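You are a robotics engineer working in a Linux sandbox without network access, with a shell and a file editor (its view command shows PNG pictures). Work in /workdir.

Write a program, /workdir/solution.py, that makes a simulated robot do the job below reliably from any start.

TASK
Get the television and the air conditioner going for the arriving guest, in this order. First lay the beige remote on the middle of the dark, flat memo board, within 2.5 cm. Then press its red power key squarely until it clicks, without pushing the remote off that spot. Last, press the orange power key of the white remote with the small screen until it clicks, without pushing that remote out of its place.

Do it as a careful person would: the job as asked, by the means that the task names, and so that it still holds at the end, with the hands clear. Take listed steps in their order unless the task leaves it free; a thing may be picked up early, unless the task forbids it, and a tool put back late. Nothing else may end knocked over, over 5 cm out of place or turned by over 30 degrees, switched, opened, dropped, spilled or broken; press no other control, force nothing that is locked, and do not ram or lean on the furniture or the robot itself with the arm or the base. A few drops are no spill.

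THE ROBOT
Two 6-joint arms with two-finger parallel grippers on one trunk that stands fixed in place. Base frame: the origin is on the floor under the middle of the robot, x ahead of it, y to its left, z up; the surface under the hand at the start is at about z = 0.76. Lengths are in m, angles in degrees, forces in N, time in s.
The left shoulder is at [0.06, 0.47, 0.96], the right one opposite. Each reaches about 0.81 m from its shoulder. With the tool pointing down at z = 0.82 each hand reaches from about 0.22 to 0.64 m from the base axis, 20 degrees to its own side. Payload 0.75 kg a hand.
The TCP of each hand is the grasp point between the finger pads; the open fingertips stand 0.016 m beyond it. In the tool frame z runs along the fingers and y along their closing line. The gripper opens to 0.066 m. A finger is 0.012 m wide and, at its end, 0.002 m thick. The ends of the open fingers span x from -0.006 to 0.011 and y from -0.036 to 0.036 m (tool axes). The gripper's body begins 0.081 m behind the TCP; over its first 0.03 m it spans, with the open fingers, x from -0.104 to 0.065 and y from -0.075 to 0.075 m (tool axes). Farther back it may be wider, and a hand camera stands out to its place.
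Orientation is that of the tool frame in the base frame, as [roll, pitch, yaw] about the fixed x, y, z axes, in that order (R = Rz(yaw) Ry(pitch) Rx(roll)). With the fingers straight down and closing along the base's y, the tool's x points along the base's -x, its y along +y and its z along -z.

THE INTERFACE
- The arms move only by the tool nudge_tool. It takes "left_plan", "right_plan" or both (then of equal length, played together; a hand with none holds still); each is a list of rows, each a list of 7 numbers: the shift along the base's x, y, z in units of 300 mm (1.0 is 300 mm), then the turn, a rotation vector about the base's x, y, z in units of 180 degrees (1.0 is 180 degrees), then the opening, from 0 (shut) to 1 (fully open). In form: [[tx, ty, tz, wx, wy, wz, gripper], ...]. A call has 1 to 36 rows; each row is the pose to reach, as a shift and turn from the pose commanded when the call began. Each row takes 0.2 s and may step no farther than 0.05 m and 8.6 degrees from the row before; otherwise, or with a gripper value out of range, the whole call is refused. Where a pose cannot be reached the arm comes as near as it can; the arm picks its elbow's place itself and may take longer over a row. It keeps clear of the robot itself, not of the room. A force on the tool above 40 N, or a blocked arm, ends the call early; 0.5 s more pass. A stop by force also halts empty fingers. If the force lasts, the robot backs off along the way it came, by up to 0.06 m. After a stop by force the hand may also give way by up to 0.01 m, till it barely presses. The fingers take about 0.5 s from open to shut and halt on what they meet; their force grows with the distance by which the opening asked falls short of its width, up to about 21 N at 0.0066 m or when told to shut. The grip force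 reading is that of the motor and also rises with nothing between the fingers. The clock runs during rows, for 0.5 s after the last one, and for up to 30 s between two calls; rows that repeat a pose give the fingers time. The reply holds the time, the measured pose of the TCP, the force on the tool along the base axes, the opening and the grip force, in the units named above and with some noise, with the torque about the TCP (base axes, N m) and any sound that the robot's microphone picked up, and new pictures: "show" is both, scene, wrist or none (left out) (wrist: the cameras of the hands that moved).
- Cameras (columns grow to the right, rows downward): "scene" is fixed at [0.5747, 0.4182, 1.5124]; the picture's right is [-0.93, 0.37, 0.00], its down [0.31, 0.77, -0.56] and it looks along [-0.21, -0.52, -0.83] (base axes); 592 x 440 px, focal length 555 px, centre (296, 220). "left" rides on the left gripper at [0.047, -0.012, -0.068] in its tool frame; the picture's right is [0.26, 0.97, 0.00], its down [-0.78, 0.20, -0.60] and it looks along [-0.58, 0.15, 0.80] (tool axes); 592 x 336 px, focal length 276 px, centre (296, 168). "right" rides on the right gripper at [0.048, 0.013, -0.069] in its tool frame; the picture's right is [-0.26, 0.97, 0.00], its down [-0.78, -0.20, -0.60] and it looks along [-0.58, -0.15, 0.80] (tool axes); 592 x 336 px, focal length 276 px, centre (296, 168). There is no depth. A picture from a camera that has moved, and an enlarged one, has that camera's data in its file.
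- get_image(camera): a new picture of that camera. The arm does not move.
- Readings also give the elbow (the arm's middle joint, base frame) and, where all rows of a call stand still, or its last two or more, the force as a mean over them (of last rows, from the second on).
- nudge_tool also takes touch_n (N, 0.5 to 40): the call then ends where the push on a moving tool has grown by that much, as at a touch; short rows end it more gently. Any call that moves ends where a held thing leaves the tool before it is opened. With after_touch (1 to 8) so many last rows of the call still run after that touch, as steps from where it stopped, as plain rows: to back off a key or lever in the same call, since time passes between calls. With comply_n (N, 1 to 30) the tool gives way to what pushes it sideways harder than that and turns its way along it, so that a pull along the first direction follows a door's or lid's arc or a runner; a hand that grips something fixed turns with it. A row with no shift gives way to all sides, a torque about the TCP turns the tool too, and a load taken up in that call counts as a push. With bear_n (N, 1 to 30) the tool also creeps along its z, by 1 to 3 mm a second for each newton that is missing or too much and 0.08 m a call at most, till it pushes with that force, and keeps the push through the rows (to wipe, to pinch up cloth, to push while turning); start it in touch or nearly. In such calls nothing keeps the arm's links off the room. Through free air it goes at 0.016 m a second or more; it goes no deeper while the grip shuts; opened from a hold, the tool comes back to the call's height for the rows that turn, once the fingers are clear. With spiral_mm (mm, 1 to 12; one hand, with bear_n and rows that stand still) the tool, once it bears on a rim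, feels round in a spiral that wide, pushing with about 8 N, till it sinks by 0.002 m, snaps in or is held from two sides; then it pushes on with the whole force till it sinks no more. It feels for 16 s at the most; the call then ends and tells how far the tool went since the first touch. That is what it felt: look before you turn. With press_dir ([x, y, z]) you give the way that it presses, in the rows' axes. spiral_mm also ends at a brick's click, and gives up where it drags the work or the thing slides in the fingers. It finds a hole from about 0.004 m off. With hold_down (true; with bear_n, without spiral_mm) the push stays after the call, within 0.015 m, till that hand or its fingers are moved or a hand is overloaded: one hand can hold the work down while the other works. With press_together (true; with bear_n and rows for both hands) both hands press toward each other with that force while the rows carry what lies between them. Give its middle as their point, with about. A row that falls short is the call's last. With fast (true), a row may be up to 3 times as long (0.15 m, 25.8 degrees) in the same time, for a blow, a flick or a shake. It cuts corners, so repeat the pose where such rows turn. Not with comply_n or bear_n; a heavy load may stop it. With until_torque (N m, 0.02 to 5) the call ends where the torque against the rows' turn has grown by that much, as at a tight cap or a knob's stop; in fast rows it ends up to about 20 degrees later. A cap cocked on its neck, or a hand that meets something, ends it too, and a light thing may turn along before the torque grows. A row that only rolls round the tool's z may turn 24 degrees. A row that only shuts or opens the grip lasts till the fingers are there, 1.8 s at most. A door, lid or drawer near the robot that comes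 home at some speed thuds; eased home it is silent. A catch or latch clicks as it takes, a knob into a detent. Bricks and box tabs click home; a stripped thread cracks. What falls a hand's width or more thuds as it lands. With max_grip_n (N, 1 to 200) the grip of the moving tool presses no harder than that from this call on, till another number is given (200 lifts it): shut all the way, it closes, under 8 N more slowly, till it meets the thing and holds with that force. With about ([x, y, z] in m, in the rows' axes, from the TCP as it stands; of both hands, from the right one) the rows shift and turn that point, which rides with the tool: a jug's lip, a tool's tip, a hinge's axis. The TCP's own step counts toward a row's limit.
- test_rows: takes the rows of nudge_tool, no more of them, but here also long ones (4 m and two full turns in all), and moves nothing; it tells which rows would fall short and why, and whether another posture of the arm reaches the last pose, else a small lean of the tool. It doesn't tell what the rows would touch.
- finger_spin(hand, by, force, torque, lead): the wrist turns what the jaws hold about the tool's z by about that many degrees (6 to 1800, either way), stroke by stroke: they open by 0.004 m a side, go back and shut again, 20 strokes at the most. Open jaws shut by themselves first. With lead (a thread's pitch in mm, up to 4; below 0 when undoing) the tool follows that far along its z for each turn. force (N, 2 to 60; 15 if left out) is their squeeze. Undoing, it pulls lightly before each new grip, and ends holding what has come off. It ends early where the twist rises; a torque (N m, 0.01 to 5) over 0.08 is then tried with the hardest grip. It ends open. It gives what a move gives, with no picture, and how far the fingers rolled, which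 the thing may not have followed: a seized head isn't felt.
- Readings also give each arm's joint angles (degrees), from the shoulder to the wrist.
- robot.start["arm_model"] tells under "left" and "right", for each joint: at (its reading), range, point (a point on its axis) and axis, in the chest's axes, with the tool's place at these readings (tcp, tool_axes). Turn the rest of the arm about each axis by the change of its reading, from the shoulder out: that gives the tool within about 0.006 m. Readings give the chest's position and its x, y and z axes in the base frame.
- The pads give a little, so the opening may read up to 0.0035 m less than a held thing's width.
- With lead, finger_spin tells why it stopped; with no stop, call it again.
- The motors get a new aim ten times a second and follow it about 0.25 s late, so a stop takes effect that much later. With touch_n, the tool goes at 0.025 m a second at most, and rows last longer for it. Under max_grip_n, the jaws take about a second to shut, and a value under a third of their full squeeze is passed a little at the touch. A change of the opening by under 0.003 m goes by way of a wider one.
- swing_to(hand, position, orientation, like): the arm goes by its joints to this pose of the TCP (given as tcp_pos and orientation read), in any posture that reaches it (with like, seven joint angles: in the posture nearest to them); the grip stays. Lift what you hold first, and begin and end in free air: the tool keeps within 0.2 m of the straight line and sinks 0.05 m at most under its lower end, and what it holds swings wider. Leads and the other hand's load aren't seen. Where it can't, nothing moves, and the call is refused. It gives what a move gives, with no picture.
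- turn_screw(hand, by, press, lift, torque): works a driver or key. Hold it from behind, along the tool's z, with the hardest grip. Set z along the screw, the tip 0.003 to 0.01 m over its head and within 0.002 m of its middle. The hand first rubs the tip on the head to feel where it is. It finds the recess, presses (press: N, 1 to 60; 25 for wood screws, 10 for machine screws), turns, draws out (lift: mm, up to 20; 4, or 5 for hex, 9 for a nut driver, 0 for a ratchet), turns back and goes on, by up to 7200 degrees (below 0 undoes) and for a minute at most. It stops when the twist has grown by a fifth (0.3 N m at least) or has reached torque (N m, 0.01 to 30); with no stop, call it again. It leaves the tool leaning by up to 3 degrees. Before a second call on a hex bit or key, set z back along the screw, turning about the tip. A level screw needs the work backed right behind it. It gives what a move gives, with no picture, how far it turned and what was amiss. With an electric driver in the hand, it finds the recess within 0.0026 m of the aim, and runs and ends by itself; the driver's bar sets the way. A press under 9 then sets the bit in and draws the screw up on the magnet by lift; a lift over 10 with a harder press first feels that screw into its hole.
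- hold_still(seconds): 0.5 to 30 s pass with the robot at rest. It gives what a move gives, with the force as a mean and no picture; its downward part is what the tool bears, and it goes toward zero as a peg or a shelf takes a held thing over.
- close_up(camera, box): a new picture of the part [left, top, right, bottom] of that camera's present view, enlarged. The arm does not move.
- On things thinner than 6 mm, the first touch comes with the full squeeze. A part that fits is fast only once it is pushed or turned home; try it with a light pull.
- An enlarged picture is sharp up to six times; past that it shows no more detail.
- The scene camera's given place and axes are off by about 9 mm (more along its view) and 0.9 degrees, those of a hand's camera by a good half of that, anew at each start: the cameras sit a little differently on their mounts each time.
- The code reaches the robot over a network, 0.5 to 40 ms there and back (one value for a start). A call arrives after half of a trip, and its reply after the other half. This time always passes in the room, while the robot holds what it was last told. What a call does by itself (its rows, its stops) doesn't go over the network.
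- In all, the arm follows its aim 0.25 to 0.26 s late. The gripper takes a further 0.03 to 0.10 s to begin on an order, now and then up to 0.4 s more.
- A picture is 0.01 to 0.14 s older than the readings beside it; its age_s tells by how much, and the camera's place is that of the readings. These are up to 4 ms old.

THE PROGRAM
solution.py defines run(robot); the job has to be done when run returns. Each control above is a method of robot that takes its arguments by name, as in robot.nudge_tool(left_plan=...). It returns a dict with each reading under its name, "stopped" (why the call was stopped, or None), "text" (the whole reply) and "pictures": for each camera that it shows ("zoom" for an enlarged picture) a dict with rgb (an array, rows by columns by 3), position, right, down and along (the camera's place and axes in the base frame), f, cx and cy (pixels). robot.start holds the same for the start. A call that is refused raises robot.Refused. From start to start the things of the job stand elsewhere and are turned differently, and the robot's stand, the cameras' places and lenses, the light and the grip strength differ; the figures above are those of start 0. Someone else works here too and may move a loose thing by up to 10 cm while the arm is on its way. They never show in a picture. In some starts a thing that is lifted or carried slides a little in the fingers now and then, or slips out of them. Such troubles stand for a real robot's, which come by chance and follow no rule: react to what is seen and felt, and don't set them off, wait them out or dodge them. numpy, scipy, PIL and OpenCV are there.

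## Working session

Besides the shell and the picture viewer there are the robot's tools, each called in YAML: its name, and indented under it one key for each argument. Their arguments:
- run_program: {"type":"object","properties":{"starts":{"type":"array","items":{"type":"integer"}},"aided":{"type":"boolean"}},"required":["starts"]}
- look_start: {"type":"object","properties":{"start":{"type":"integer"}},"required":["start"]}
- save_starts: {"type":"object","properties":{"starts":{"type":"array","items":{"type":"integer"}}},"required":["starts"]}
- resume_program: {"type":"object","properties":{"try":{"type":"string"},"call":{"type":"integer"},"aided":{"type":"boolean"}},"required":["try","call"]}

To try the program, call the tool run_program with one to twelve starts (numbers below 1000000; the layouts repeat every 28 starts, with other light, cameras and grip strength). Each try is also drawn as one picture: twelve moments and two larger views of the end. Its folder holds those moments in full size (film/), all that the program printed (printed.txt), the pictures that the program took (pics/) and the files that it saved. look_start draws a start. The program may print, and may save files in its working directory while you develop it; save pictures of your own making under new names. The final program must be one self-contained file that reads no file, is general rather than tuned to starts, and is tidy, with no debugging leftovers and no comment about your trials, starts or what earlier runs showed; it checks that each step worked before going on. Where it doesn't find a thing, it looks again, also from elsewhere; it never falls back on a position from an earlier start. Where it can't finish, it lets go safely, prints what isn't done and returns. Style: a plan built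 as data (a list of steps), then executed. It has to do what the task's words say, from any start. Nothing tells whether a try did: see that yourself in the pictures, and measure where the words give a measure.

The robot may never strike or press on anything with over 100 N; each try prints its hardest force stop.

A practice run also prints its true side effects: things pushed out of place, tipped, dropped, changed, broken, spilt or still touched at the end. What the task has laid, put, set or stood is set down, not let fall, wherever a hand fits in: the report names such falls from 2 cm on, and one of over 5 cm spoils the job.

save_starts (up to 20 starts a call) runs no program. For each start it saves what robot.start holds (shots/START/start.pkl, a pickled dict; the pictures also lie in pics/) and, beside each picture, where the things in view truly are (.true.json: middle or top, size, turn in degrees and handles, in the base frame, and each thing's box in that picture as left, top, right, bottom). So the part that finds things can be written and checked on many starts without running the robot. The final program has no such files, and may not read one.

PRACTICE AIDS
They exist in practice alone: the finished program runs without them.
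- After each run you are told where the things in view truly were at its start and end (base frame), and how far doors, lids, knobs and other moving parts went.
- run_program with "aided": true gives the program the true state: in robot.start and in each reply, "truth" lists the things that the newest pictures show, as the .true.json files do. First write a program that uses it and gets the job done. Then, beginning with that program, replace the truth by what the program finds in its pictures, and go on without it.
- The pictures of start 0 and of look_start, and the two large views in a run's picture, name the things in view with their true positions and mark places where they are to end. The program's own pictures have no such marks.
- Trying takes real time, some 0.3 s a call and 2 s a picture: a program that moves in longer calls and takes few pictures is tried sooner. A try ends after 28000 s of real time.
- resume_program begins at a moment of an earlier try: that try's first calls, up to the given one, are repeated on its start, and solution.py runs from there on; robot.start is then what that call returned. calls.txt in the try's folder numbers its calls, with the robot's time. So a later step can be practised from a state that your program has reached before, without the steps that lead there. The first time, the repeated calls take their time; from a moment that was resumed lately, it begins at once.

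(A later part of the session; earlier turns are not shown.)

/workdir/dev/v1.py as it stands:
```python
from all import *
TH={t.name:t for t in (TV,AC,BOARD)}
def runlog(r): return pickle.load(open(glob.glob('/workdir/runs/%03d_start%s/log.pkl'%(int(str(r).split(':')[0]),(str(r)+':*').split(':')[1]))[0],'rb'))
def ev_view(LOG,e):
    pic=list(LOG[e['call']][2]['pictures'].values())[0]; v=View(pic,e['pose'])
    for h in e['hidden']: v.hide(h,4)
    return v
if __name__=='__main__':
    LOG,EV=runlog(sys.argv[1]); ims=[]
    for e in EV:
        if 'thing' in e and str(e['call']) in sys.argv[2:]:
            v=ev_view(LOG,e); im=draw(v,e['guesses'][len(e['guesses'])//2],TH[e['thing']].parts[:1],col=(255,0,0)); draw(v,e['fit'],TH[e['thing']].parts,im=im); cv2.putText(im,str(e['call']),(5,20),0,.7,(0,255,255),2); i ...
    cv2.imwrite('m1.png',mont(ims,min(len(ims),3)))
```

```bash
cd /workdir; ls; ls runs | tail -20; cat runs/025_start61/log.txt | head -200
```

```text
dev
m1.png
pics
runs
shots
solution.py
src
src_ctx2
src_ctx3
src_ctx5
start0
023_start50
023_start51
023_start52
023_start53
023_start54
023_start55
024_start28
024_start31
024_start49
024_start51
025_start56
025_start57
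025_start58
025_start59
025_start60
025_start61
025_start62
025_start63
025_start64
025_start65
[1 4]   travel right err [-3.1 -1.3  2.2 -0.3 -1.2  0.1] F [ 7.8 -2.5  6.5]
[2 9]   travel left err [-3.9 -1.8  4.5 -0.4 -1.7  0.2] F [ 8.  -2.4  8.4]
[4 9]     fit memo board OK 0.98/129
[5 9]     fit beige remote OK 0.98/401
[6 9]     fit white remote OK 0.95/572
[7 9]     fit memo board OK 0.98/129
[7 9] SURVEY 12s  beige [ 625.3 -177.8  760. ] -0 (err [25.3 15.2]) memo  [541.7 -47.5 760. ] 24 (err [25.7 15.5]) white [523.5  92.6 760. ] 175 (err [24.5 16.6]) gap 154.8 4
[7 9] >> Next: align the hands with the scene camera
[7 9]   jaws right 0.066 0.0658
[8 26]   travel right err [ -1.9  -0.7 -19.5  -1.3   1.8  -0.3] F [-15.4 -14.8  -5.7]
[11 26]     fit memo board OK 0.97/118
[11 26]   anchor right [-37.6 -14.    7.8   1.1   0.3   2. ] shift [33.5 21.1 -6.7] bias [-1.1 -0.3 -2. ]
[12 33]   travel right err [-2.3  0.2 12.1 -0.2 -2.5  0.2] F [8.  1.9 7.8]
[12 33]   jaws left 0.066 0.0658
[13 37]   travel left err [  3.9   1.7 -23.    2.1   2.   -0.2] F [-17.6  20.   -7.9]
[16 37]     fit memo board OK 1.00/97
[16 37]   anchor left [-24.4   2.5  -6.7   4.8   0.1   0.3] shift [24.9 18.2 -6.5] bias [-4.8 -0.1 -0.3]
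[17 45]   travel left err [-5.6 -1.3  4.7  0.1 -2.9  0.4] F [ 7.9 -2.5  6.6]
[19 45]     fit beige remote OK 0.98/401
[20 45]     fit white remote OK 0.94/572
[21 45]     fit memo board OK 0.99/129
[21 45] SURVEY 11s  beige [ 625.3 -177.8  760. ] -0 (err [25.3 15.2]) memo  [541.7 -47.5 760. ] 24 (err [25.7 15.5]) white [523.5  92.6 760. ] 175 (err [24.5 16.6]) gap 154.8 4
[21 45] >> Next: lay the beige remote on the middle of the memo board
[21 45] CARRY 1s right cost 14 along -10 lean 20 roll 0 -> [541.7 -47.5] yaw -16 lift 26 last True
[22 60]   jaws right 0.05 0.0499
[24 66]   travel right err [ 1.2  2.1  1.2  0.1 -0.5 -0.3] F [-7.9 -6.1  3.9]
[25 66]     fit beige remote OK 1.00/216
[25 66]   anchor right [ 1.7 -1.7 -1.4 -0.3  0.8 -0.7] shift [30.2 21.8 -5.8] bias [-0.8 -1.1 -1.2]
[26 69]   glide err [-1.1  0.1 -1.7 -0.   0.1  0.3] F [-19.8 -10.9   1.7]
[27 69]     fit beige remote OK 1.00/247
[27 69]   anchor right [-0.1  0.3  1.3 -0.2  0.3 -0.1] shift [29.9 21.2 -7.2] bias [-0.6 -1.4 -1.1]
[28 71]   glide err [-0.8 -0.8  0.  -0.1  0.1  0.1] F [-18.9 -11.1   3.1]
[29 71]     fit beige remote OK 0.99/265
[29 71]   anchor right [-0.1  0.1 -0.1 -0.   0.1  0. ] shift [29.9 21.1 -7.1] bias [-0.5 -1.5 -1.2]
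[29 71]  approached right beige remote slant 20 roll 0 joints [ 30.3  56.8  57.  -11.1  50.2  35.1]
[30 72]     steer [ 5.   3.3 -2.4] [ 618.7 -176.   789.7]
[31 74]     steer [ 1.   0.8 -0. ] [ 618.7 -176.1  789.2]
[32 75]     steer [1.  0.8 0. ] [ 621.3 -174.8  790.1]
[33 76]     steer [-1.3 -0.3 -0.2] [ 621.1 -174.1  789.9]
[34 77]     steer [-1.1 -1.  -0.1] [ 617.9 -175.3  788.2]
[35 78]     steer [ 1.5 -0.   0. ] [ 619.6 -175.5  788.7]
[35 78]   lineup [0.  0.2 0. ] h 18.0 of 19
[36 78]     fit beige remote OK 0.97/271
[36 78]   anchor right [-0.3 -0.3 -0.  -0.  -0.  -0. ] shift [30.2 21.3 -7.1] bias [-0.5 -1.5 -1.1]
[37 79]   bear 2.1 [ 616.7 -176.6  802.5] F [0.4 1.2 5.6]
[38 80]   bear 6.7 [ 614.2 -178.1  795.8] F [-19.7 -10.5   3.1]
[39 82]   bear 0.8 [ 615.1 -177.6  795. ] F [-1.2  1.   5.1]
[40 83]   bear 4.6 [ 614.2 -178.7  790.4] F [-6.5 -2.7  3.7]
[41 84]   bear 6.5 [ 611.5 -180.3  783.9] F [-19.1 -10.5   2.1]
[42 85]   bear 0.7 [ 611.7 -180.4  783.2] F [-12.8  -7.5   4. ]
[43 86]   bear -0.1 [ 612.5 -179.7  783.3] F [1.4 1.1 5.1]
[44 87]   bear 1.2 [ 612.8 -179.5  782.1] F [3.6 3.3 4.9]
[45 89]   jaws right 0 0.0375
[46 89]     fit beige remote OK 0.87/275
[46 89]   hold [-0.8 -4.   0.1 -0.6 -0.1 -2. ] 0.0375
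[47 91]   rise [ 616.2 -177.3  798.4]
[48 92]   glide err [-0.3 -0.9 -0.8 -0.1  0.2 -0. ] F [17.6  8.4 -9.3]
[49 92]     fit beige remote OK 0.89/277
[49 92]   hold [-0.1 -0.   0.   0.   0.   0. ] 0.0375
[52 100]     fit beige remote OK 0.84/264
[52 100]   hold [ 1.7 -0.3  1.1  0.6  4.   0.4] 0.0372
[52 100]     fit memo board OK 0.97/33
[52 100]   anchor right [-0.7  0.8 -1.4 -0.   0.1  0.3] shift [30.8 20.6 -5.7] bias [-0.5 -1.6 -1.5]
[53 102]   glide err [ 0.1 -0.3  1.   0.3  0.4 -0.1] F [1.4 1.3 3.5]
[54 103]     steer [ 1.7  2.  -2.3] [542.3 -46.5 776.1]
[55 104]     steer [ 0.8  0.7 -0.1] [541.9 -46.7 774.4]
[56 105]     steer [0.9 0.5 0. ] [544.6 -44.6 774.5]
[57 106]     steer [-1.5 -1.3  0. ] [541.6 -45.8 772.6]
[57 106]   lineup [ 1.  -0.7  0. ] h 4.6 of 8
[59 108]   bear 2.2 [527.7 -41.  792.4] F [-10.8 -15.    1.8]
[60 110]   bear 2.2 [527.6 -41.3 790.2] F [-4.5 -5.1  3.2]
[61 111]   bear 0.5 [527.5 -41.4 789.7] F [-14.2 -17.6   5.1]
[62 112]   bear 0.1 [527.6 -41.5 789.6] F [-10.6 -13.4   9.2]
[64 116]   jaws right 0.06 0.06
[65 118]   rise [535.  -33.1 823.4]
[66 120]   glide err [ 0.4 -1.2 -2.   0.  -0.  -0.1] F [ 2.7  3.4 -6.8]
[67 125]   travel right err [-4.5 -1.   6.  -0.4 -2.4  0.1] F [7.7 2.8 7.4]
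[69 125]     fit beige remote OK 0.95/409
[70 125]     fit white remote OK 0.94/572
[71 125]     fit memo board OK 1.00/115
[71 125] SURVEY 9s  beige [541.  -48.6 768. ] -15 (err [26.  15.4]) memo  [541.7 -47.5 760. ] 24 (err [25.7 15.5]) white [523.5  92.6 760. ] 175 (err [24.5 16.6]) gap 1.3 4
[71 125] >> Next: press the red power key of the beige remote
[72 136]   jaws right 0 0.0001
[74 142]   travel right err [ 1.2  0.6  0.8  0.3 -0.1 -0. ] F [-17.8 -10.8   0.2]
[75 142]     fit beige remote OK 0.96/129
[75 142]   anchor right [ 3.3  0.5  0.5  0.3 -0.6  0.5] shift [28.4 20.2 -6.5] bias [-0.7 -1.1 -2. ]
[76 145]   glide err [ 0.1 -1.4 -1.1 -0.1  0.1 -0.1] F [-20.4 -14.    1.3]
[77 145]     fit beige remote OK 0.97/169
[77 145]   anchor right [ 0.7 -0.4 -1.1  0.7 -0.8  0.1] shift [28.9 21.5 -5.7] bias [-1.5 -0.2 -2.1]
[78 147]   glide err [ 1.  -0.8 -0.2 -0.1 -0.2 -0.1] F [-1.2 -0.5  3.2]
[79 147]     fit beige remote OK 0.96/204
[79 147]   anchor right [ 0.3 -0.1 -0.2 -0.5 -0.3 -0.2] shift [29.  21.4 -6.2] bias [-1.   0.1 -1.8]
[79 147]  approached right beige remote slant 18 roll 15 joints [34.5 64.6 38.3  4.3 58.8 47.3]
[80 148]     steer [ 2.3  3.  -6.8] [599.5 -73.  803.8]
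[81 149]     steer [ 2.4 -0.3 -1.3] [601.1 -72.6 801.8]
[82 150]     steer [ 0.9 -0.7 -0.1] [602.  -72.9 801.7]
[82 150]   lineup [ 0.1 -0.5  0. ] h 16.0 of 16
[83 150]     fit beige remote OK 0.95/244
[83 150]   anchor right [ 0.4 -0.   0.3 -0.  -0.  -0.1] shift [28.7 21.5 -6.6] bias [-0.9  0.1 -1.8]
[84 152]    HEARD/STOP click None
[84 152]   bear 23.4 [602.  -79.8 794.6] F [-6.5 -3.6  6. ]
[85 154]   rise [608.  -76.2 821.9]
[86 155]   rise [611.8 -73.2 848.2]
[87 157]   glide err [-0.2 -0.7  1.1  0.  -0.2 -0.5] F [24.8 17.  -1.6]
[88 162]   travel right err [-3.4  0.1  4.7  0.  -2.7  0.3] F [7.7 2.9 7.6]
[90 162]     fit beige remote OK 0.96/409
[91 162]     fit white remote OK 0.95/572
[92 162]     fit memo board OK 1.00/116
[92 162] SURVEY 8s  beige [541.6 -46.5 768. ] -14 (err [25.6 15.5]) memo  [541.7 -47.5 760. ] 24 (err [25.7 15.5]) white [523.5  92.6 760. ] 175 (err [24.5 16.6]) gap 1.1 4
[92 162] >> Next: press the orange power key of the white remote
[93 173]   jaws left 0 0.0
[95 179]   travel left err [ 0.8 -0.3  2.   0.  -0.3 -0. ] F [ 5.5 -4.4  6.4]
[96 179]     fit white remote OK 0.90/376
[96 179]   anchor left [ 4.1 -1.1 -8.9 -1.9 -0.1 -0.9] shift [20.8 14.9  2.8] bias [-2.9 -0.   0.6]
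[97 182]   glide err [-1.2 -0.5 -1.8  0.4  0.4  0.3] F [-19.5  16.5   1. ]
[98 182]     fit white remote OK 0.89/445
[98 182]   anchor left [-0.8 -0.8 -0.5 -0.5  0.1 -0.3] shift [21.4 15.   3.4] bias [-2.4 -0.1  0.9]
[99 185]   glide err [ 0.2 -1.1  1.3 -0.4 -0.1 -0.3] F [-15.1  11.4   3. ]
[100 185]     fit white remote OK 0.87/398
[100 185]   anchor left [-0.4 -0.8 -0.2 -0.2 -0.2  0.1] shift [22.1 15.5  3.5] bias [-2.1  0.1  0.8]
[100 185]  approached left white remote slant 18 roll 15 joints [-40.7  61.4  46.7   3.7  55.3  50.4]
[101 187]     steer [ 2.9 -2.5 -7. ] [557.4  99.  800.1]
[102 188]     steer [ 0.3 -2.1 -2.6] [559.5  95.4 800.4]
[103 189]     steer [-1.6  1.2 -2.8] [558.3  96.  797.7]
[103 189]   lineup [-0.5  0.5  0. ] h 18.0 of 16
[104 189]     fit white remote OK 0.93/360
[104 189]   anchor left [-0.2 -0.2 -0.1  0.1  0.1 -0.1] shift [22.2 15.8  3.6] bias [-2.2  0.   0.9]
[105 190]    HEARD/STOP click None
[105 190]   bear 17.8 [551.8  96.5 796.7] F [-12.7  10.6  13.6]
[106 192]   rise [556.6  92.  821.4]
[107 194]   rise [560.7  88.2 848.4]
[108 196]   glide err [ 0.5 -2.   0.7 -0.5 -0.3  0.1] F [ 18.5 -16.1  -2.5]
[109 200]   travel left err [-4.  -1.  -0.1  0.3 -2.8  1. ] F [ 7.7 -1.3  7. ]
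[111 200]     fit beige remote OK 0.96/409
[112 200]     fit white remote OK 0.94/572
[113 200]     fit memo board OK 1.00/116
[113 200] SURVEY 9s  beige [541.6 -46.5 768. ] -14 (err [25.6 15.5]) memo  [541.7 -47.5 760. ] 24 (err [25.7 15.5]) white [523.6  92.6 760. ] 175 (err [24.6 16.6]) gap 1.1 4
[113 200] >> Done: the beige remote lies on the memo board and both power keys have clicked.
```

```bash
cd /workdir; cat src/g_job.py
```

```text
# ---------------------------------------------------------------- the job

class Job:
    def __init__(self, robot):
        self.robot = robot
        self.arms = [Arm(robot, side) for side in ("right", "left")]
        self.room = Room()
        self.scene_pose = None
        self.in_scene = []
        self.landmark = None  # the thing by which the hands were aligned, and where it lay
        self.target = None  # the tool pose that the present attempt heads for
        self.clicks = {TV: 0, AC: 0}
        self.screen_is_on = None

    # Looking

    def survey(self):
        """Take the hands out of the way and find where everything is now."""
        self.clear_hands()
        view = View(self.robot.get_image(camera="scene")["pictures"]["scene"], self.scene_pose)
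        if self.scene_pose is None:
            self.scene_pose = view.pose = self.true_to_height(view)
        room, seen = Room(failures=self.room.failures), {}
        tray = find_tray(view)
        if tray is not None:
            room.add_tray(tray)
            view.hide(transform(tray, TRAY.parts[0].points))
        for thing in (TV, AC, BOARD):
            seen[thing] = self.locate(view, thing)
            view.hide(transform(seen[thing].pose, thing.parts[0].points))
        for thing in (BOARD, AC, TV):
            on_board = thing is not BOARD and lies_over(seen[thing].pose, room.places[BOARD], BOARD)
            room.add_thing(thing, put_on_level(seen[thing], thing, DESK_Z + on_board * BOARD.size[2]))
        for bottle in find_bottles(view):
            room.add_bottle(bottle)
            view.hide(transform(bottle, np.vstack([part.points for part in BOTTLE.parts])))
        wall = find_wall(view)
        if wall is None:
            raise Setback("the desk's back wall isn't in view")
        room.add_wall(wall, find_wall_fittings(view, wall))
        room.add_clutter(wall, find_clutter(view, wall))
        self.in_scene = [thing for thing in (BOARD, AC, TV) if seen[thing].view.pose is view.pose]
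        self.screen_is_on = screen_is_on(seen[AC])
        self.room = room

    def true_to_height(self, view):
        """The scene camera's pose, raised or lowered until a thing of known size lies on the desk."""
        for thing in (BOARD, TV, AC):
            seen = find_thing(self.robot, "scene", view, thing)
            if seen:
                return shifted(view.pose, (DESK_Z - seen.pose[2, 3]) * UP)
        return view.pose

    def locate(self, view, thing):
        """A sighting of the thing. What the scene camera misses, the hands look for."""
        seen = find_thing(self.robot, "scene", view, thing)
        for arm in self.arms:
            for aside in (0, 0.2, -0.2):
                if not seen:
                    arm.travel(lookout(arm, DESK_MIDDLE + (0, aside, 0)))
                    seen = find_thing(self.robot, arm.side, arm.view(), thing)
            arm.park()
        if not seen:
            raise Setback(f"the {thing.name} is nowhere to be seen")
        return seen

    def is_aligned(self):
        return self.landmark is not None and gap_between(self.room.places[self.landmark[0]], self.landmark[1]) < 0.008

    def align(self):
        """Let each hand look at a thing that the scene camera sees too, so that all three agree."""
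        thing = (self.in_scene + [BOARD])[0]
        known = self.room.places[thing]
        for arm in self.arms:
            arm.set_jaws(OPEN)
            arm.travel(lookout(arm, known[:3, 3]))
            arm.calibrate()
            seen = find_thing(self.robot, arm.side, arm.view(), thing)
            if seen and thing is BOARD and seen.pose[:3, 0] @ known[:3, 0] < 0:
                seen.pose = seen.pose @ turn_about("z", np.pi)
            if not seen or not agree(seen.pose, known, 0.08, 0.04):
                raise Setback(f"the {arm.side} hand doesn't find the {thing.name}")
            arm.anchor(seen.pose, known)
            arm.park()
        self.landmark = thing, known

    def look_at(self, arm, view, thing, doubt):
        """Correct the arm's readings by where its camera sees the thing; False if that isn't in its place."""
        known = self.room.places[thing]
        offsets = sorted(product(set(np.linspace(-doubt, doubt, 5)), repeat=2), key=np.linalg.norm)
        guesses = [shifted(known, (x, y, 0)) for x, y in offsets]
        seen = best_fit(view, thing, guesses, expected=known)
        if seen is None or not agree(seen, known, 0.012 + doubt, 0.013):
            return False
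        arm.anchor(seen, known)
        return True

    def require_sight(self, arm, thing, doubts=(0.0,)):
        view = arm.view()
        if not any(self.look_at(arm, view, thing, doubt) for doubt in doubts):
            self.landmark = None
            raise Setback(f"the {thing.name} isn't where it was")

    # Moving about

    def approach(self, arm, thing, goal, opening):
        """Bring the tool to just above goal, with an eye on the thing."""
        self.target = goal
        arm.set_jaws(opening)
        arm.travel(arm.joints_for(above(goal, STANDOFF)))
        self.look_at(arm, arm.view(), thing, 0.012)
        for height, doubts in ((0.05, (0.012,)), (0.028, (0.0, 0.012))):
            arm.glide(above(goal, height))
            self.require_sight(arm, thing, doubts)

    def take_aim(self, arm, thing, point, goal, height):
        """Hover at this height, sure by a last look that the shoulder alone brings a point of the tool to goal."""
        for spare in (0.006, 0.002, 0, 0):
            arm.line_up(point, goal, height + spare)
            self.require_sight(arm, thing)
            if np.linalg.norm(arm.landing_error(point, goal)) < 0.0015:
                return
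        if np.linalg.norm(arm.landing_error(point, goal)) > 0.0025:
            raise Setback(f"the {arm.side} hand doesn't settle over the {thing.name}")

    def reach_beside(self, arm, tool, opening):
        """Bring the open fingers down at the sides of the beige remote."""
        spot = point_of(tool, FINGER_END)
        self.approach(arm, TV, tool, opening)
        self.take_aim(arm, TV, FINGER_END, spot + 0.005 * UP, 0.013)
        arm.sink(point_of(arm.pose, FINGER_END)[2] - spot[2])
        if point_of(arm.pose, FINGER_END)[2] > spot[2] + 0.005:
            raise Setback("the fingers don't get down beside the beige remote")

    def clear_hands(self):
        for arm in self.arms:
            if arm.pose[2, 3] < DESK_Z + STANDOFF:
                low = arm.pose
                arm.rise(0.025)
                arm.glide(above(low, STANDOFF))
            arm.park()

    # The beige remote's way to the board

    def is_laid(self):
        gap = gap_between(self.room.places[TV], self.room.places[BOARD])
        if self.clicks[TV]:
            return gap < 0.02
        return gap < 0.013 and np.isfinite(self.best_press(TV)[0])

    def move_remote(self):
        """Carry the beige remote to the board, or do what has to come first to that end."""
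        for room in (self.room, self.room.without("clutter")):
            carry = choose_carry(self.arms, room)
            if carry:
                return self.carry_remote(carry, room)
        cost, arm, tool, stroke = choose_push(self.arms, room)
        if not np.isfinite(cost):
            raise GiveUp("neither hand can get at the beige remote")
        self.push_remote(arm, tool, stroke)

    def push_remote(self, arm, tool, stroke):
        self.reach_beside(arm, tool, OPEN)
        for share in (0.2, 0.4, 0.6, 0.8, 1, 0.85):
            goal = point_of(tool, FINGER_END) + share * stroke
            arm.steer(FINGER_END, goal - point_of(arm.pose, FINGER_END))

    def carry_remote(self, carry, room):
        arm, start, goal = carry.arm, room.places[TV], carry.goal
        self.reach_beside(arm, start @ carry.grasp, widest_opening(room, start, start @ carry.grasp))
        way = carry.way @ carry.grasp
        if arm.leeway(way).min() < 2 * DEG:
            raise Setback("seen from close by, this grasp leaves the arm too little reach")
        try:
            arm.set_jaws(0)
            held = self.check_hold(arm, np.linalg.inv(arm.pose) @ start)[0]
            arm.rise(0.015)
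            arm.glide(way[0], 0.01)
            held = self.check_hold(arm, held)[0]
            arm.follow(arm.joints_for(way), 0.012)
            held, view = self.check_hold(arm, held)
            if carry.is_last and not self.board_is_below(arm, view):
                arm.follow(arm.joints_for(way[::-1]), 0.012)
                goal = start
            self.set_down(arm, held, goal, goal @ carry.grasp)
        except Setback:
            self.put_down_here(arm)
            raise
        finally:
            arm.set_jaws(widest_opening(room, goal, arm.pose))

    def check_hold(self, arm, held):
        """Where the beige remote sits in the hand now, and the view past it."""
        if not arm.holds(TV.size[1]):
            raise Setback("the beige remote isn't between the fingers")
        view = arm.view()
        guesses = [arm.pose @ held @ make_pose((slide, 0, 0)) for slide in (0, -0.01, 0.01)]
        seen = best_fit(view, TV, guesses)
        if seen is None:
            raise Setback("the beige remote doesn't sit in the hand as it should")
        view.hide(transform(seen, TV.parts[0].points), 5)
        return np.linalg.inv(arm.pose) @ seen, view

    def board_is_below(self, arm, view):
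        """Take bearings on the board, past the held remote; False if the view shows bare desk in its place."""
        if self.look_at(arm, view, BOARD, 0.022):
            return True
        top = np.transpose(grid(*(np.linspace(-0.45, 0.45, 12) * side for side in BOARD.size[:2]), BOARD.size[2]))
        spots = transform(self.room.places[BOARD], top)
        return np.sum(view.shows(spots) & is_mahogany(view.colours(spots))) <= 0.5 * np.sum(view.shows(spots))

    def set_down(self, arm, held, place, planned):
        """Lower the held remote until it rests at this place."""
        level = above(place @ np.linalg.inv(held), 0.011)
        if arm.leeway(level) < 0 or np.linalg.norm(difference(level, planned)[3:]) > 12 * DEG:
            level = shifted(planned, place[:3, 3] + 0.011 * UP - point_of(planned, held[:3, 3]))
        arm.glide(level, 0.008)
        arm.line_up(held[:3, 3], place[:3, 3], 0.008)
        self.put_down_here(arm)

    def put_down_here(self, arm):
        """Sink until what the hand holds takes its weight, and stop pushing."""
        if arm.holds(TV.size[1]):
            arm.follow([arm.joints + 0.1 * DEG * arm.TILT])
            arm.sink(0.1)
            arm.relax()
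        else:
            arm.rise(0.015)

    # The keys

    def best_press(self, thing):
        return choose_presses(self.arms, self.room, thing, self.room.places[thing][None])[0]

    def is_switched_on(self, thing):
        """Each click of a power key toggles; the white remote also tells its state on its screen."""
        if thing is AC and self.clicks[AC] and self.screen_is_on is not None:
            return self.screen_is_on
        return self.clicks[thing] % 2 == 1

    def press_key(self, thing):
        """Push the power key home with the corner of one fingertip.

        The stroke is brisk and unbroken, since a key that lingers half pressed rattles and toggles twice.
        """
        cost, arm, tool = self.best_press(thing)
        if not np.isfinite(cost):
            raise GiveUp(f"neither hand can reach the power key of the {thing.name}")
        corner, key = pressing_corner(tool), point_of(self.room.places[thing], thing.key)
        self.approach(arm, thing, tool, 0)
        before = arm.clicks
        try:
            self.take_aim(arm, thing, corner, key, 0.01)
            arm.bear_down(point_of(arm.pose, corner)[2] - key[2] + KEY_STROKE, retries=0)
        finally:
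            with suppress(Setback):
                arm.rise(0.025)
            self.clicks[thing] += arm.clicks - before
        if arm.clicks == before:
            raise Setback(f"the power key of the {thing.name} didn't click")


def agree(seen, known, level_limit, height_limit):
    change = difference(seen, known)
    return (np.hypot(*change[:2]) < level_limit and abs(change[2]) < height_limit
            and np.linalg.norm(change[3:]) < 14 * DEG)


def lies_over(pose, place, thing):
    return np.all(np.abs(point_of(np.linalg.inv(place), pose[:3, 3])[:2]) < np.divide(thing.size[:2], 2))


def lookout(arm, point):
    """Joint angles at which the hand's camera looks at this point from above everything."""
    base = arm.shoulder + arm.shift
    x, y, _ = point - base
    out = make_pose((np.clip(np.hypot(x, y) - 0.15, 0.25, 0.51), 0, 0)) @ turn_about("y", np.pi)
    return arm.joints_for(flat_pose(base[0], base[1], TRAVEL_Z, np.arctan2(y, x)) @ out)


@dataclass
class Step:
    aim: str
    is_done: callable
    attempt: callable


PLAN = [
    Step("align the hands with the scene camera", Job.is_aligned, Job.align),
    Step("lay the beige remote on the middle of the memo board", Job.is_laid, Job.move_remote),
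    Step("press the red power key of the beige remote",
         partial(Job.is_switched_on, thing=TV), partial(Job.press_key, thing=TV)),
    Step("press the orange power key of the white remote",
         partial(Job.is_switched_on, thing=AC), partial(Job.press_key, thing=AC)),
]


def run(robot):
    """After every attempt, look afresh and go on with the first step that isn't done."""
    job, left = Job(robot), PLAN
    for _ in range(MAX_ATTEMPTS):
        try:
            job.survey()
            left = [step for step in PLAN if not step.is_done(job)]
            if not left:
                print("Done: the beige remote lies on the memo board and both power keys have clicked.")
                return
            print("Next:", left[0].aim)
            job.target = None
            left[0].attempt(job)
        except (Setback, robot.Refused) as trouble:
            print("Setback:", trouble)
            if job.target is not None:
                job.room.failures.append(job.target)
        except GiveUp as reason:
            print("Giving up:", reason)
            break
    with suppress(Setback, robot.Refused):
        job.clear_hands()
    print("Not done:", "; ".join(step.aim for step in left))
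```

```bash
cd /workdir; ls runs/025_start61 runs/025_start61/film; cat runs/025_start61/calls.txt | sed -n 78,92p | cut -c1-400; cat dev/x7.py; cd dev; python3 x7.py 25:61
```

```text
runs/025_start61:
calls.txt
film
film.png
log.pkl
log.txt
pics
printed.txt
solution.py

runs/025_start61/film:
00_0s.png
01_15s.png
02_33s.png
03_45s.png
04_66s.png
05_84s.png
06_98s.png
07_116s.png
08_133s.png
09_157s.png
10_182s.png
11_209s.png
78 146.8 s nudge_tool
79 146.9 s get_image
80 148.2 s nudge_tool
81 149.4 s nudge_tool
82 150.5 s nudge_tool
83 150.6 s get_image
84 152.1 s nudge_tool
85 153.9 s nudge_tool
86 155.2 s nudge_tool
87 157.3 s nudge_tool
88 162.1 s nudge_tool
89 162.1 s get_image
90 165.0 s close_up
91 168.3 s close_up
92 170.0 s close_up
from v1 import *
np.set_printoptions(precision=1,suppress=True,linewidth=200)
for run in sys.argv[1:]:
    LOG,EV=runlog(run); o=''
    for i,(n,k,r) in enumerate(LOG):
        t=[t for t in r.get('truth',[]) if 'power' in t['name'] and abs(t.get('now',0))>1e-5]
        if t or r.get('heard'): o+=' %d:%s%s'%(i,'%.1f'%(t[0]['now']*1e3) if t else '?','c'*str(r.get('heard')).count('click'))
        elif o and o[-1]!='|': o+=' |'
    print(run,o)
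25:61  84:?c | 105:1.5c |
```

```bash
cd /workdir; cat src/e_arm.py
```

```text
# ---------------------------------------------------------------- the arms

class Arm:
    """One arm with its camera. Its poses are those of the tool, in the room as the scene camera sees it.

    Joints: swing of the waist, tilt of the upper arm, bend of the elbow, roll of the forearm,
    pitch of the wrist, spin of the hand.
    """
    LOW = np.array([-170, -80, 24, -95, 10, -174]) * DEG
    HIGH = np.array([170, 90, 170, 95, 126, 174]) * DEG
    PLAY = np.array([0.13, 1.3, 0.35, 0.17, 0.12, 0.17]) * DEG  # friction holds a joint this far off its aim
    USUAL_SAG = np.array([0, -0.95, 0, 0, 0.25, 0]) * DEG  # a joint's aim minus its angle, apart from the play
    PARKED = np.array([0, -32, 109, 0, 103, 0]) * DEG
    STRETCHED = 40 * DEG  # with less bend in the elbow, friction alone may read as a force that stops the arm
    BRACE = 0.7  # share of its play by which the resting elbow leans the way that the shoulder works
    TILT = np.eye(6)[1]

    def __init__(self, robot, side):
        self.robot, self.side = robot, side
        model = robot.start["arm_model"][side]
        corners = np.array([model["point"][1], model["point"][3], model["point"][5], model["tcp"]])
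        self.shoulder = corners[0] + robot.start["chest position"]
        self.links = np.linalg.norm(np.diff(corners, axis=0), axis=1)
        self.shift, self.bias = np.zeros(3), np.eye(3)  # from the tool as read to the tool as seen
        self.clicks = 0
        self.take_in(robot.start)
        self.opening = OPEN
        self.aim, self.sag, self.way = self.joints + self.USUAL_SAG, self.USUAL_SAG, np.zeros(6)
        self.given_mount = np.linalg.inv(self.reading) @ camera_pose(robot.start["pictures"][side])
        self.mount = self.given_mount

    # Readings and kinematics

    def take_in(self, reply):
        turn = Rotation.from_euler("xyz", reply[self.side + "_orientation"], degrees=True).as_rotvec()
        self.reading = make_pose(reply[self.side + "_tcp_pos"], turn)
        self.width = reply[self.side + "_gripper_width"]
        self.listen(reply)

    def listen(self, reply):
        self.clicks += str(reply.get("heard")).count("click")

    @property
    def pose(self):
        return shifted(turned(self.reading, self.bias), self.shift)

    @property
    def joints(self):
        return self.joints_for(self.pose)

    def joints_for(self, poses):
        upper, fore, hand = self.links
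        poses = turned(poses, self.bias.T)
        x, y, z = np.moveaxis(point_of(poses, (0, 0, -hand)) - self.shift - self.shoulder, -1, 0)
        bend = np.arccos(np.clip((x * x + y * y + z * z - upper ** 2 - fore ** 2) / (2 * upper * fore), -1, 1))
        tilt = np.arctan2(np.hypot(x, y), z) - np.arctan2(fore * np.sin(bend), upper + fore * np.cos(bend))
        swing = np.arctan2(y, x)
        wrist = turn_about("y", -tilt - bend) @ turn_about("z", -swing) @ poses
        return np.stack([swing, tilt, bend, np.arctan2(wrist[..., 1, 2], wrist[..., 0, 2]),
                         np.arccos(np.clip(wrist[..., 2, 2], -1, 1)),
                         np.arctan2(wrist[..., 2, 1], -wrist[..., 2, 0])], -1)

    def frames_at(self, joints):
        """The frame at the far end of each joint's link."""
        frames = [make_pose(self.shoulder + self.shift)]
        for axis, angle, link in zip("zyyzyz", np.moveaxis(joints, -1, 0), (0, *self.links[:2], 0, 0, self.links[2])):
            frames.append(frames[-1] @ turn_about(axis, angle) @ make_pose(link * UP))
        return frames[1:]

    def pose_at(self, joints):
        return turned(self.frames_at(joints)[-1], self.bias)

    def leeway(self, poses):
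        """How far the joints stay from the nearest end of their usable ranges."""
        joints = self.joints_for(poses)
        return np.minimum(joints - self.LOW, self.HIGH - joints).min(-1)

    def reach(self, poses):
        return np.linalg.norm(poses[..., :2, 3] - (self.shoulder + self.shift)[:2], axis=-1)

    def holds(self, width):
        return self.opening == 0 and abs(self.width - width) < 0.007

    # The camera

    def photograph(self):
        reply = self.robot.get_image(camera=self.side)
        self.listen(reply)
        return reply["pictures"][self.side]

    def view(self):
        view = View(self.photograph(), self.pose @ self.mount)
        for side in (1, -1):
            view.hide(transform(self.pose, finger(self.width, side, WHOLE_FINGER)), 4)
        return view

    def calibrate(self):
        """Find where the camera sits from where it shows the open fingertips."""
        pictures = self.robot.start["pictures"][self.side], self.photograph()
        views = [View(picture, self.given_mount) for picture in pictures]
        fit = max((fit_outlines(views, fingertips(self.width), make_pose((x, y, 0)), [0.008] * 3 + [0.01] * 3, 0.005)
                   for x, y in product(np.linspace(-0.012, 0.012, 5), repeat=2)), key=lambda fit: fit.matched.sum())
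        if fit.share() < 0.6:
            raise Setback(f"the {self.side} camera doesn't show its fingers clearly")
        self.mount = np.linalg.inv(fit.pose) @ self.given_mount

    def anchor(self, seen, known):
        """Correct the readings so that a thing seen at one pose stands at its known pose."""
        tool = known @ np.linalg.inv(seen) @ self.pose
        self.bias = tool[:3, :3] @ self.reading[:3, :3].T
        self.shift = tool[:3, 3] - self.reading[:3, 3]

    # Moving

    def send(self, aims, pace=0.02, retries=2):
        """Lead the motors' aim through these joint angles, pace metres to a row at most."""
        rows = [self.aim]
        for aim in np.maximum(aims, self.LOW - 12 * DEG):
            step = difference(self.pose_at(aim), self.pose_at(rows[-1]))
            count = max(np.linalg.norm(step[:3]) / pace, np.linalg.norm(step[3:]) / min(6 * pace, 7 * DEG),
                        np.abs(aim - rows[-1]).max() / (7 * DEG))
            rows += list(np.linspace(rows[-1], aim, int(count) + 2)[1:])
        rows = rows[1:] + [rows[-1]] * 2
        for first in range(0, len(rows), 24):
            batch = rows[first:first + 24]
            start, *poses = self.frames_at(np.array([self.aim, *batch]))[-1]
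            plan = [[*(difference(pose, start) / np.repeat([0.3, np.pi], 3)).tolist(), self.opening / OPEN]
                    for pose in poses]
            reply = self.robot.nudge_tool(**{self.side + "_plan": plan}, show="none")
            self.take_in(reply)
            self.aim = batch[-1]
            if reply["stopped"]:
                self.aim = self.joints
                if retries and self.joints[2] < self.STRETCHED and "force" in reply["stopped"]:
                    reached = np.linalg.norm(rows - self.joints - self.sag, axis=1).argmin()
                    return self.send(rows[reached:], pace, retries - 1)
                self.way = np.zeros(6)
                raise Setback(f"the {self.side} arm was stopped: {reply['stopped']}")

    def follow(self, path, pace=0.02):
        """Move through these joint angles, leading each joint by its play and its sag."""
        aims, last = [], self.joints
        for joints in path:
            way = np.where(np.abs(joints - last) > 0.03 * DEG, np.sign(joints - last), self.way)
            if np.any(way[1:3] != self.way[1:3]):
                aims.append(last + self.sag + way * self.PLAY)
            aims.append(joints + self.sag + way * self.PLAY)
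            self.way, last = way, joints
        self.send(aims, pace)
        self.learn_sag()

    def learn_sag(self):
        """Note how far the joints rest off their aims. What exceeds a likely sag is taken as a miscount of the aim."""
        rest = self.joints + self.way * self.PLAY
        self.sag = self.USUAL_SAG + np.clip(self.aim - rest - self.USUAL_SAG, -3 * DEG, 3 * DEG)
        self.aim = rest + self.sag

    def glide(self, goal, pace=0.02):
        """Move the tool to goal along a straight line."""
        self.follow(self.joints_for(line(self.pose, goal)), pace)

    def travel(self, joints):
        """Rise above everything on the desk, cross over and come down at these joint angles."""
        path = np.linspace(self.joints, joints, 9)
        for _ in range(3):
            poses = self.pose_at(path)
            path = path - np.outer(np.maximum(TRAVEL_Z - poses[:, 2, 3], 0) / self.reach(poses), self.TILT)
        self.follow(path, 0.04)
        if path[-1, 1] < joints[1]:
            self.follow([joints], 0.025)

    def park(self):
        if np.abs(self.joints - self.PARKED).max() > 6 * DEG:
            self.travel(self.PARKED)

    def slopes(self, point):
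        """How a point of the tool moves with each joint."""
        return (point_of(self.pose_at(self.joints + 1e-4 * np.eye(6)), point) - point_of(self.pose, point)) / 1e-4

    def steer(self, point, shift):
        """Shift a point of the tool a little, without the elbow and without turning the shoulder back.

        The play of these two would spoil the step.
        """
        slopes = self.slopes(point) * np.array([1, 1, 0, 1, 1, 0])[:, None]
        step = slopes @ np.linalg.solve(slopes.T @ slopes + 0.001 * np.eye(3), shift)
        step[1] = max(step[1], 0)
        self.follow([self.joints + step], 0.008)

    def landing_error(self, point, goal):
        """By how much a point of the tool would miss goal if the shoulder alone brought it down."""
        down = self.slopes(point)[1]
        offset = goal - point_of(self.pose, point)
        return offset - down * offset[2] / down[2]

    def line_up(self, point, goal, height):
        """Come down to about this height, to a spot from which the shoulder alone takes a point to goal."""
        self.way[2] = self.BRACE
        for _ in range(6):
            error, down = self.landing_error(point, goal), self.slopes(point)[1]
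            spare = point_of(self.pose, point)[2] - goal[2] - height
            if spare < (0.002 if np.linalg.norm(error) < 0.0012 else -0.003):
                break
            self.steer(point, 0.9 * error - down / down[2] * np.clip(0.6 * spare, 0, 0.007))

    def bear_down(self, depth, retries=2):
        """Lower the aim by the shoulder alone; the soft joints turn what the tool can't follow into a light push."""
        before = self.pose[2, 3]
        self.send([self.aim + self.TILT * depth / self.reach(self.pose)], 0.0125, retries)
        return before - self.pose[2, 3]

    def sink(self, depth):
        """Go down by the shoulder alone, until that is done or something bears the tool."""
        floor, lag = self.pose[2, 3] - depth, 0
        while self.pose[2, 3] > floor + 0.0015 and lag < 0.008:
            step = np.clip(0.6 * (self.pose[2, 3] - floor), 0.002, 0.004)
            lag += step - self.bear_down(step)

    def rise(self, height):
        """Go up by the shoulder alone, so that nothing drags or dips on the way."""
        self.way[1:3] = -1, -self.BRACE
        aim = self.joints + self.sag + self.way * self.PLAY - self.TILT * height / self.reach(self.pose)
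        self.send([np.r_[self.aim[0], aim[1:3], self.aim[3:]]])
        self.learn_sag()

    def relax(self):
        self.way = np.zeros(6)
        self.send([self.joints + self.sag])

    def set_jaws(self, opening):
        if opening != self.opening:
            self.opening = opening
            self.send([self.aim] * 4)
```

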